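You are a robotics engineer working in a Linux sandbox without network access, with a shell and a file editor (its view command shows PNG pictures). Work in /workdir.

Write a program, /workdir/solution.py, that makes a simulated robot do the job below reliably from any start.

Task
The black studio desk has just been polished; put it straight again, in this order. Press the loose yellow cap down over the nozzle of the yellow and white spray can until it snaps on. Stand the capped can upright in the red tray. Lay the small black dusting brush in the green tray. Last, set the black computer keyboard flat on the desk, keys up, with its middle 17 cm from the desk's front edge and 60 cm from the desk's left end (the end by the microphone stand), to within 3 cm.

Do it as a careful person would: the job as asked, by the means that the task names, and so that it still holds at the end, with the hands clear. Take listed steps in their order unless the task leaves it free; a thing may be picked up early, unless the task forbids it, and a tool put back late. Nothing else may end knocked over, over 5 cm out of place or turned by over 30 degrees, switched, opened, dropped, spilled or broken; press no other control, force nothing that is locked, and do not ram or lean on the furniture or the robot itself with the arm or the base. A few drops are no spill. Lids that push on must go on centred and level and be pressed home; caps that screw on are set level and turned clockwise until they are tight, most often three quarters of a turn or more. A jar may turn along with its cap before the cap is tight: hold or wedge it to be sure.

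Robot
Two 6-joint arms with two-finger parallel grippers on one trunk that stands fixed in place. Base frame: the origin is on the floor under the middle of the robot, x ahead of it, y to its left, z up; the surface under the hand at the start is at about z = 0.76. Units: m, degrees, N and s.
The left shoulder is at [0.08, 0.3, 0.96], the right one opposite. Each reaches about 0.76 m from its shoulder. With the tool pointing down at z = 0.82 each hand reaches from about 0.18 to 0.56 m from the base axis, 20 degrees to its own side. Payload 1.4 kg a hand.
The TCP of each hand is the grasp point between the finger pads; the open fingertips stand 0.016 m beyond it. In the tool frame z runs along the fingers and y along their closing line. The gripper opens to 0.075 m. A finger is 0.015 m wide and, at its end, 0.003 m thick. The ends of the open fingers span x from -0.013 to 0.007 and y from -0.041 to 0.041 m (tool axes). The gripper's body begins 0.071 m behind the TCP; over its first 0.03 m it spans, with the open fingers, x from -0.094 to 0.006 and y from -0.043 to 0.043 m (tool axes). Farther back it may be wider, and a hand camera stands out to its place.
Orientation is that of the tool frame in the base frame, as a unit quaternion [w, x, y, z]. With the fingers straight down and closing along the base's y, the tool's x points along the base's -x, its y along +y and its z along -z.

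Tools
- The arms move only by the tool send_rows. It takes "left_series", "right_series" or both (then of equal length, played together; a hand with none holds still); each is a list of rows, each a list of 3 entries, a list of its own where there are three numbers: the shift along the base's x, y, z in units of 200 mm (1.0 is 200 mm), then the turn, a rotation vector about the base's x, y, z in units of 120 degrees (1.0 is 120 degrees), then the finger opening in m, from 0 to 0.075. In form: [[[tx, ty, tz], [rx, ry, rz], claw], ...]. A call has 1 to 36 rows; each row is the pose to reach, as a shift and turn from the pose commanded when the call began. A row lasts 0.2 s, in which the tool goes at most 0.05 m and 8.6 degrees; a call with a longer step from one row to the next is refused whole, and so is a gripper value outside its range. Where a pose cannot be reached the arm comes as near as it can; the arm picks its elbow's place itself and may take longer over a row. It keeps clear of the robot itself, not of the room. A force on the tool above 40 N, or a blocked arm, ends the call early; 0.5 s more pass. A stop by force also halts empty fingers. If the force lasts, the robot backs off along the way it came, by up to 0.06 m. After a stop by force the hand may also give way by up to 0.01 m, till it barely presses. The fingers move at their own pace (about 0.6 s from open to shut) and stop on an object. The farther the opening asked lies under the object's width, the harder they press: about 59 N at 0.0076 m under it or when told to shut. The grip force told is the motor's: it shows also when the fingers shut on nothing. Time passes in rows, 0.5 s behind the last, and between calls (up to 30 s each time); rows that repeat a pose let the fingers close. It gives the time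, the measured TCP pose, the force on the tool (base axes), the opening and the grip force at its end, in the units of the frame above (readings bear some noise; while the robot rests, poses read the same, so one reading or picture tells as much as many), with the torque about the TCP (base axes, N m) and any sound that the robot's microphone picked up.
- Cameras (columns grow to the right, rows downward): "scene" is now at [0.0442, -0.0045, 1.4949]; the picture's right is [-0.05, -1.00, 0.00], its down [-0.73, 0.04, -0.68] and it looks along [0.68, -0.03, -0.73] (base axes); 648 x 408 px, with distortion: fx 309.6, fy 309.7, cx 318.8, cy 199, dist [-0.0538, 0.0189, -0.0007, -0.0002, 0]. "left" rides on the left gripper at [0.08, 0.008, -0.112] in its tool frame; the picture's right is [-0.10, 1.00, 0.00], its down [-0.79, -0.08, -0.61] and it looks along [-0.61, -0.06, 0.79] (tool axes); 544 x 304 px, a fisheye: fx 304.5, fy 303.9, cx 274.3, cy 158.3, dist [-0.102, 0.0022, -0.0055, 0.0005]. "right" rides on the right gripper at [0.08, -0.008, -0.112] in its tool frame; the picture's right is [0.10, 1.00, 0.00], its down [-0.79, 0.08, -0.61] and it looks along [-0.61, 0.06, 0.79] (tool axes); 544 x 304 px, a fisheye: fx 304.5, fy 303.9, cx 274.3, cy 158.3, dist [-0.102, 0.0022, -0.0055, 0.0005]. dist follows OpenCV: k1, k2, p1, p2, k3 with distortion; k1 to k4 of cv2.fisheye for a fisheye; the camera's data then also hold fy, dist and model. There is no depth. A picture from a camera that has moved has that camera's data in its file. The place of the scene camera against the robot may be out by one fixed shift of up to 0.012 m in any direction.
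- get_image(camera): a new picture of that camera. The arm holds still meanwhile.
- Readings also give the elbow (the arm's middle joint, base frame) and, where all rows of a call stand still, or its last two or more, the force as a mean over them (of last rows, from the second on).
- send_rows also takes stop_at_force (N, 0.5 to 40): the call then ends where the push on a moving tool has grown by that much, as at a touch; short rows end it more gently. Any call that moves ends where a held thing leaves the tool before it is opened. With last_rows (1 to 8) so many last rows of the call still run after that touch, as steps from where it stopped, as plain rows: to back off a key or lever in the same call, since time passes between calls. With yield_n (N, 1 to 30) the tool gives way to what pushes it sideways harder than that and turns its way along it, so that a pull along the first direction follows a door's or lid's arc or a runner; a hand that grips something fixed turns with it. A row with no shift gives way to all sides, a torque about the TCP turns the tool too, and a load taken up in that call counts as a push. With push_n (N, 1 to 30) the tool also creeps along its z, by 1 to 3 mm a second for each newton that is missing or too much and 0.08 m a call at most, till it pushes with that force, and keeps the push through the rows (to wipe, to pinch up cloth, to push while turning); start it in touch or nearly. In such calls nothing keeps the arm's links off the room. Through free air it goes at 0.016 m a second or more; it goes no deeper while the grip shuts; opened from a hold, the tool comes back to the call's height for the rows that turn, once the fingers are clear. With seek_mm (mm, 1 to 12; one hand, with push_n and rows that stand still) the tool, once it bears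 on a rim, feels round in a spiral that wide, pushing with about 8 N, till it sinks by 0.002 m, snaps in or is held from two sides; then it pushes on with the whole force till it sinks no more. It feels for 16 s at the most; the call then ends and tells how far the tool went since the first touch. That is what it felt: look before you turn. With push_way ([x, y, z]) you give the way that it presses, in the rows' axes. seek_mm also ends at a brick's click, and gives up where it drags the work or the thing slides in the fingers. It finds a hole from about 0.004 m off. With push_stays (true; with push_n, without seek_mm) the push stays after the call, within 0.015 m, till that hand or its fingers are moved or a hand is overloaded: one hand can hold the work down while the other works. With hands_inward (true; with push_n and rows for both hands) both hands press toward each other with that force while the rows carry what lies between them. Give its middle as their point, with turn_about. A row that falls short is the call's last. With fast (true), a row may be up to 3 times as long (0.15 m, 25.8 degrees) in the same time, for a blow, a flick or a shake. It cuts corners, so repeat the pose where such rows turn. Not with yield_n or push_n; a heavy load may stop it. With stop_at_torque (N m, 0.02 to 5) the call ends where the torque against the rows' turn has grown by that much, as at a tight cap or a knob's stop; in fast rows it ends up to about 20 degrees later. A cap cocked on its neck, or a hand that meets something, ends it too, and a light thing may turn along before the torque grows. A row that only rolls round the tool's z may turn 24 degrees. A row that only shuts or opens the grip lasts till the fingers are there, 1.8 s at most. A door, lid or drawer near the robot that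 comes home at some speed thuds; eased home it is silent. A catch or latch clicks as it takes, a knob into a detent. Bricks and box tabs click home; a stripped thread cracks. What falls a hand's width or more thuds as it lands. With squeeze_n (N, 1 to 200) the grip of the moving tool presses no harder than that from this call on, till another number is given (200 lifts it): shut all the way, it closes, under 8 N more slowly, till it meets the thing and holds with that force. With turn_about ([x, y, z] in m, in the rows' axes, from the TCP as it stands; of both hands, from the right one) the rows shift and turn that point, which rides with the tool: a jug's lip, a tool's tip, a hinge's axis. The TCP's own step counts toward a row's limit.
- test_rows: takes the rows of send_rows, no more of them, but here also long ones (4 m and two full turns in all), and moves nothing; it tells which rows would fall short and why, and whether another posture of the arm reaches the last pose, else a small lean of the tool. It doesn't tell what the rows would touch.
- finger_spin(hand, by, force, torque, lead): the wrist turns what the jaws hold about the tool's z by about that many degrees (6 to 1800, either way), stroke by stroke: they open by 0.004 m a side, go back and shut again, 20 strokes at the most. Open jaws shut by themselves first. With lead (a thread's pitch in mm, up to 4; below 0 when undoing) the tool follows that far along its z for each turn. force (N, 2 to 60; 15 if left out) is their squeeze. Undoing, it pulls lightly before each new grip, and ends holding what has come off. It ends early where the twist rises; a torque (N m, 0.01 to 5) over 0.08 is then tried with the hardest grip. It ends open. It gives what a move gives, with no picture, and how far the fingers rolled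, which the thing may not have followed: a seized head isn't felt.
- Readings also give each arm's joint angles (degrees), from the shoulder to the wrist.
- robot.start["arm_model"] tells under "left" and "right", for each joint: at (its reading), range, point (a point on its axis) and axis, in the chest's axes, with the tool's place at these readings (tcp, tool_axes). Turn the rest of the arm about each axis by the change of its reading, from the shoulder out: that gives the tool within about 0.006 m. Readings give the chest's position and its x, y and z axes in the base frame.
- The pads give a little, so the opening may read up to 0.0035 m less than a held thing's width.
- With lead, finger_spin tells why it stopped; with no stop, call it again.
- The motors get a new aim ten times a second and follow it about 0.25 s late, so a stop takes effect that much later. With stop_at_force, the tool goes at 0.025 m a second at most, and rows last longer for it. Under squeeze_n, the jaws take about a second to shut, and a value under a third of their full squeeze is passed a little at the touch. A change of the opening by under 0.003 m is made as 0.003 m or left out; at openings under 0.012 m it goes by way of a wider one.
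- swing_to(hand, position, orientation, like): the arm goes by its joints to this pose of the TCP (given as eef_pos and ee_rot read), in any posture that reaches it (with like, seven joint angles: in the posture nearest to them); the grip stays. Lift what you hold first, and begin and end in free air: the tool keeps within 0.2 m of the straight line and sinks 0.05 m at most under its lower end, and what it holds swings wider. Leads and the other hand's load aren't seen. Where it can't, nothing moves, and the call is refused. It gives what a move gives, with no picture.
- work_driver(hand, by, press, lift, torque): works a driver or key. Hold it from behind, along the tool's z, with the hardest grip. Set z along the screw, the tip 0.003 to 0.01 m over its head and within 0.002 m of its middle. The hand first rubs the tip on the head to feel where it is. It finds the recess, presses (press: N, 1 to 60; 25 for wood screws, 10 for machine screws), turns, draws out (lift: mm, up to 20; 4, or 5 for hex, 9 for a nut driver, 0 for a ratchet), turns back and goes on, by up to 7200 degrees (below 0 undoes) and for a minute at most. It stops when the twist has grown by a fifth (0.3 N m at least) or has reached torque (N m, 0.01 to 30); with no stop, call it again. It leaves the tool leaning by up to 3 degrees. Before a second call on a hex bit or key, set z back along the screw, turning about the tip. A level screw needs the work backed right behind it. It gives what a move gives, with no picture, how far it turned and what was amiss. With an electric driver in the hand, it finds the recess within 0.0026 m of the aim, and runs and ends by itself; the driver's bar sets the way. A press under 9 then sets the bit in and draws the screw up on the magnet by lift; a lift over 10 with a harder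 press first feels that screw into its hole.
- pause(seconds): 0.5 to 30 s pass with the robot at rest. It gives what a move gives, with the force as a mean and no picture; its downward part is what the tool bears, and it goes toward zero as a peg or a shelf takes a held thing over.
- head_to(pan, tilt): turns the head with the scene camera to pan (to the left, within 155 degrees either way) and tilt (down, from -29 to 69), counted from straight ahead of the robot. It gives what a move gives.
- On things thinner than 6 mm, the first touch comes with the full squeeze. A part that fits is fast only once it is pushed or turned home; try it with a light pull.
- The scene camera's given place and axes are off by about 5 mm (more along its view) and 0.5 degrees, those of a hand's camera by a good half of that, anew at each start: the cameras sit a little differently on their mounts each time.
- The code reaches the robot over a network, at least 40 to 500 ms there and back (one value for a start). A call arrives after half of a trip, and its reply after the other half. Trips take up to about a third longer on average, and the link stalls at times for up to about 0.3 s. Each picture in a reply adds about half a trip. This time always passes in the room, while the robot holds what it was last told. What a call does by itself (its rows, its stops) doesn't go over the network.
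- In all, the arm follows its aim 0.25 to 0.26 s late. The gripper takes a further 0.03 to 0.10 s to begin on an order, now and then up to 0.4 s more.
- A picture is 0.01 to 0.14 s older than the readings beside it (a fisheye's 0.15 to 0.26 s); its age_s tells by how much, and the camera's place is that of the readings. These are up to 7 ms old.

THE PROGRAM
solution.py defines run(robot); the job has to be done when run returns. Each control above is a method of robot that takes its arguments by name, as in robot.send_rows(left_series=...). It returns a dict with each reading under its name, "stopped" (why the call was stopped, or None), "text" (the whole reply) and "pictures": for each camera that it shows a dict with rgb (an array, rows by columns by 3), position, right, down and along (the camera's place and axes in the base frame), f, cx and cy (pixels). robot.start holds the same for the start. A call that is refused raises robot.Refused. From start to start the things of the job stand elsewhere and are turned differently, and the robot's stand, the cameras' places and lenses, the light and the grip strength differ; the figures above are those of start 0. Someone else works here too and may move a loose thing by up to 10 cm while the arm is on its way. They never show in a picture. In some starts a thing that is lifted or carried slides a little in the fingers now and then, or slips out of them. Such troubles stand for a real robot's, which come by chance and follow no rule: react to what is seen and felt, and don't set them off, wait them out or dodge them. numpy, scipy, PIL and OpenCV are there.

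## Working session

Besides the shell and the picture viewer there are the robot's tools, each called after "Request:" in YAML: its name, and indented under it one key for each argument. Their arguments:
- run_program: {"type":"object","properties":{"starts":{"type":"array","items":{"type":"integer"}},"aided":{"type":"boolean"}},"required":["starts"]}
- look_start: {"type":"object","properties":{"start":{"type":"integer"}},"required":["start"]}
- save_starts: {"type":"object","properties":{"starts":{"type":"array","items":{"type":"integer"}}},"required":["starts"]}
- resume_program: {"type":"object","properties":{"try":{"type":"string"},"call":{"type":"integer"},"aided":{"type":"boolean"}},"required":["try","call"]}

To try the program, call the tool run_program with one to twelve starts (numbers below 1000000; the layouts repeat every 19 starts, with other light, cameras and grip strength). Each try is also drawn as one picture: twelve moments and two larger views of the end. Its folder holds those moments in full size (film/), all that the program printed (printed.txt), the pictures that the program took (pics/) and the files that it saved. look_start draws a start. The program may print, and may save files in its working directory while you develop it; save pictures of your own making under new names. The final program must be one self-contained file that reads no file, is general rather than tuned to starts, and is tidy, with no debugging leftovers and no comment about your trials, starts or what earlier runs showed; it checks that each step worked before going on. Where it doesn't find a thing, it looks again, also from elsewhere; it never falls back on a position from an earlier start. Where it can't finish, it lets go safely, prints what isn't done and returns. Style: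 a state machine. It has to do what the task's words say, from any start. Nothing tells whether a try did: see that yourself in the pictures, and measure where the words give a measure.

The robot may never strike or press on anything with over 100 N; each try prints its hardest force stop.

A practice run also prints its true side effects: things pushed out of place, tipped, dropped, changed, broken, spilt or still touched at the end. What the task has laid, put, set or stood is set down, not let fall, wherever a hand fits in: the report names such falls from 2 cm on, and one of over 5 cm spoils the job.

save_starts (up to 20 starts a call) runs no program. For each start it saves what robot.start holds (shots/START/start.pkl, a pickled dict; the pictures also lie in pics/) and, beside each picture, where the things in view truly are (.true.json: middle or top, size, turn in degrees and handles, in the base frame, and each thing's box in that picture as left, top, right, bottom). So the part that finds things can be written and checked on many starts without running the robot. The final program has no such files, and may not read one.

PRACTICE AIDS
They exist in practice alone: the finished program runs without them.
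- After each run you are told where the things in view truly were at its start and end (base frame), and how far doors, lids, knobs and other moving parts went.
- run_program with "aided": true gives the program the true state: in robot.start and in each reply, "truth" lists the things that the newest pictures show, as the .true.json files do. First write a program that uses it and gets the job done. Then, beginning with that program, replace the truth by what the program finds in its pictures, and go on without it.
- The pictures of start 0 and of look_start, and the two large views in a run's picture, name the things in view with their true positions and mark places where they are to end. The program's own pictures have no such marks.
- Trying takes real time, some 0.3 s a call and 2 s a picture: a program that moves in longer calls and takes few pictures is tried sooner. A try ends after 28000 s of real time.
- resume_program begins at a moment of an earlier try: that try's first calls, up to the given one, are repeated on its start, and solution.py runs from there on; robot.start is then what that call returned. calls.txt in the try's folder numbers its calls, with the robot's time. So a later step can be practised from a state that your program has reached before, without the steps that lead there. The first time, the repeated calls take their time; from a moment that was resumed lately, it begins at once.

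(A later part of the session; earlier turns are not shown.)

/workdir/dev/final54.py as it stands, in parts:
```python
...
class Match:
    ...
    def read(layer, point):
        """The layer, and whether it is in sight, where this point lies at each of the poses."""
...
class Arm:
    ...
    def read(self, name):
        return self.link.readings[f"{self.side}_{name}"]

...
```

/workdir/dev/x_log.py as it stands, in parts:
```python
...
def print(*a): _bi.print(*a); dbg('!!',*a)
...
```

View /workdir/pics/a.png

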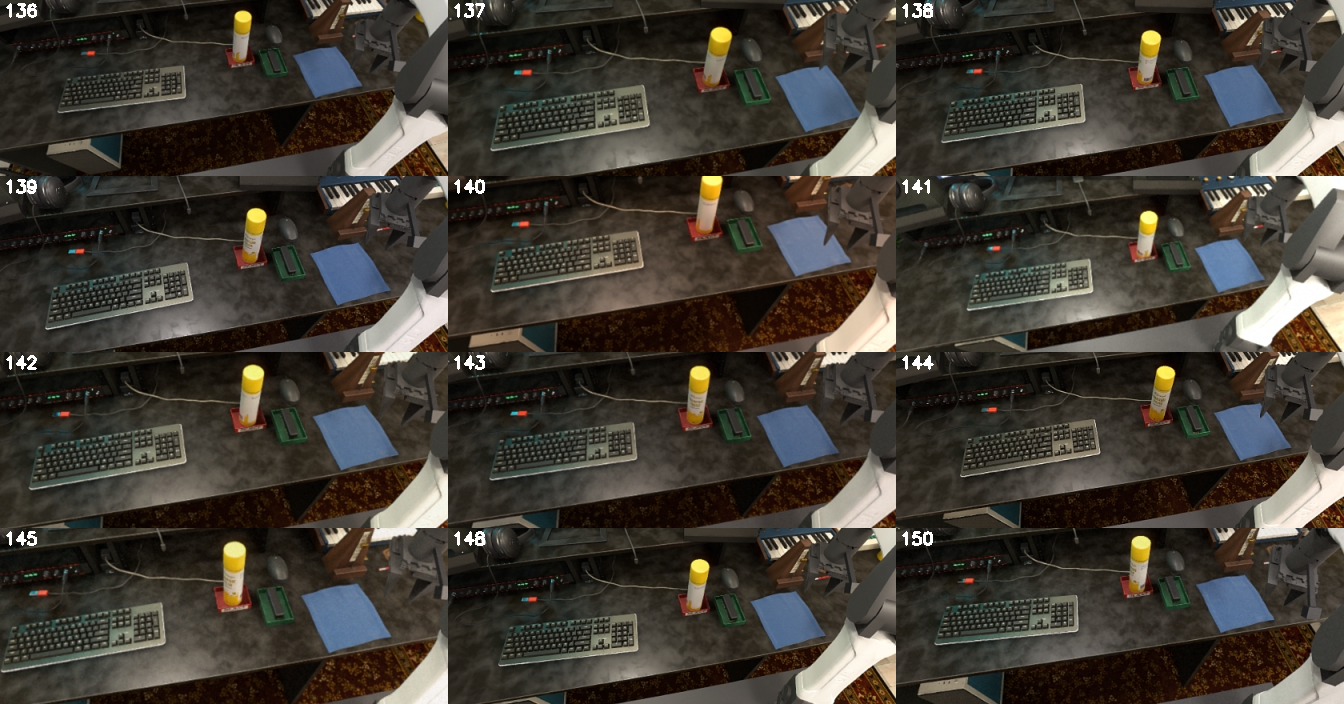

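View /workdir/pics/b.png

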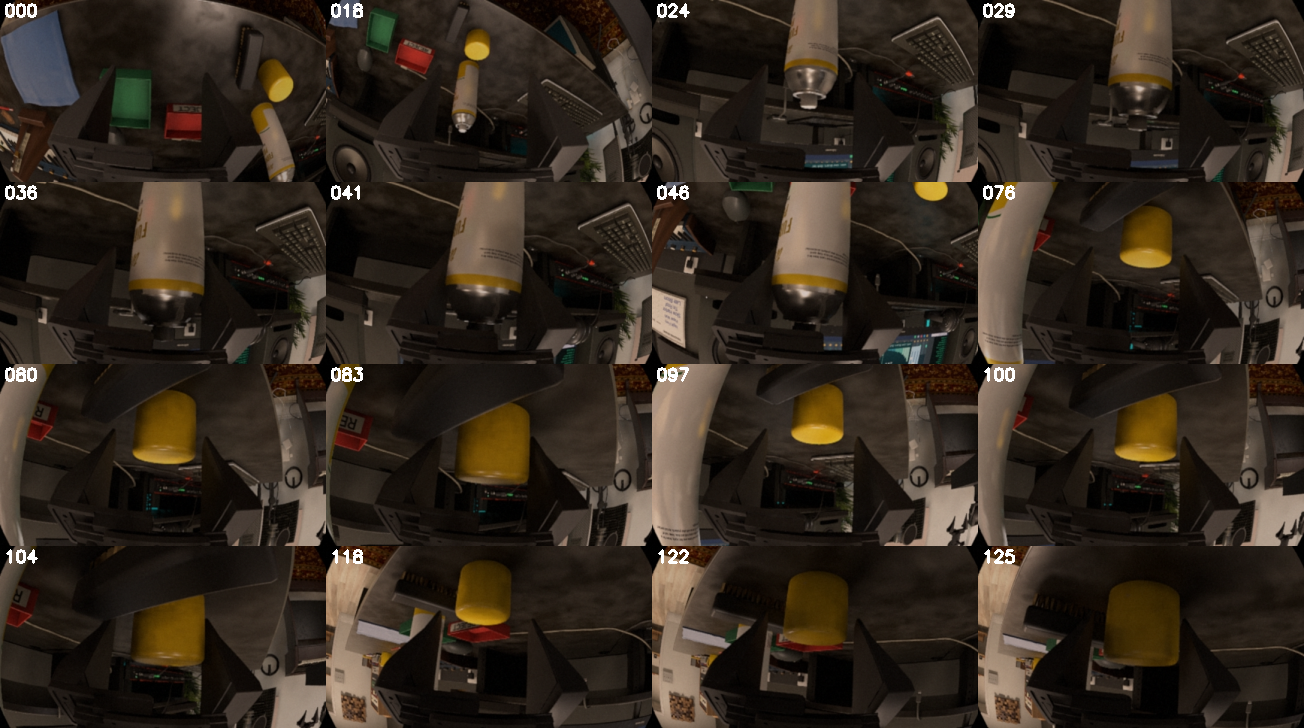

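```bash
cd /workdir && cmp solution.py dev/final54.py && echo identical; python3 -c "import ast;ast.parse(open('/workdir/solution.py').read());print('parses')"; wc -l solution.py; grep -n -i -E "open\(|truth|debug|imwrite|\.save\(|pickle" solution.py | head
```

```text
identical
parses
2262 solution.py
```

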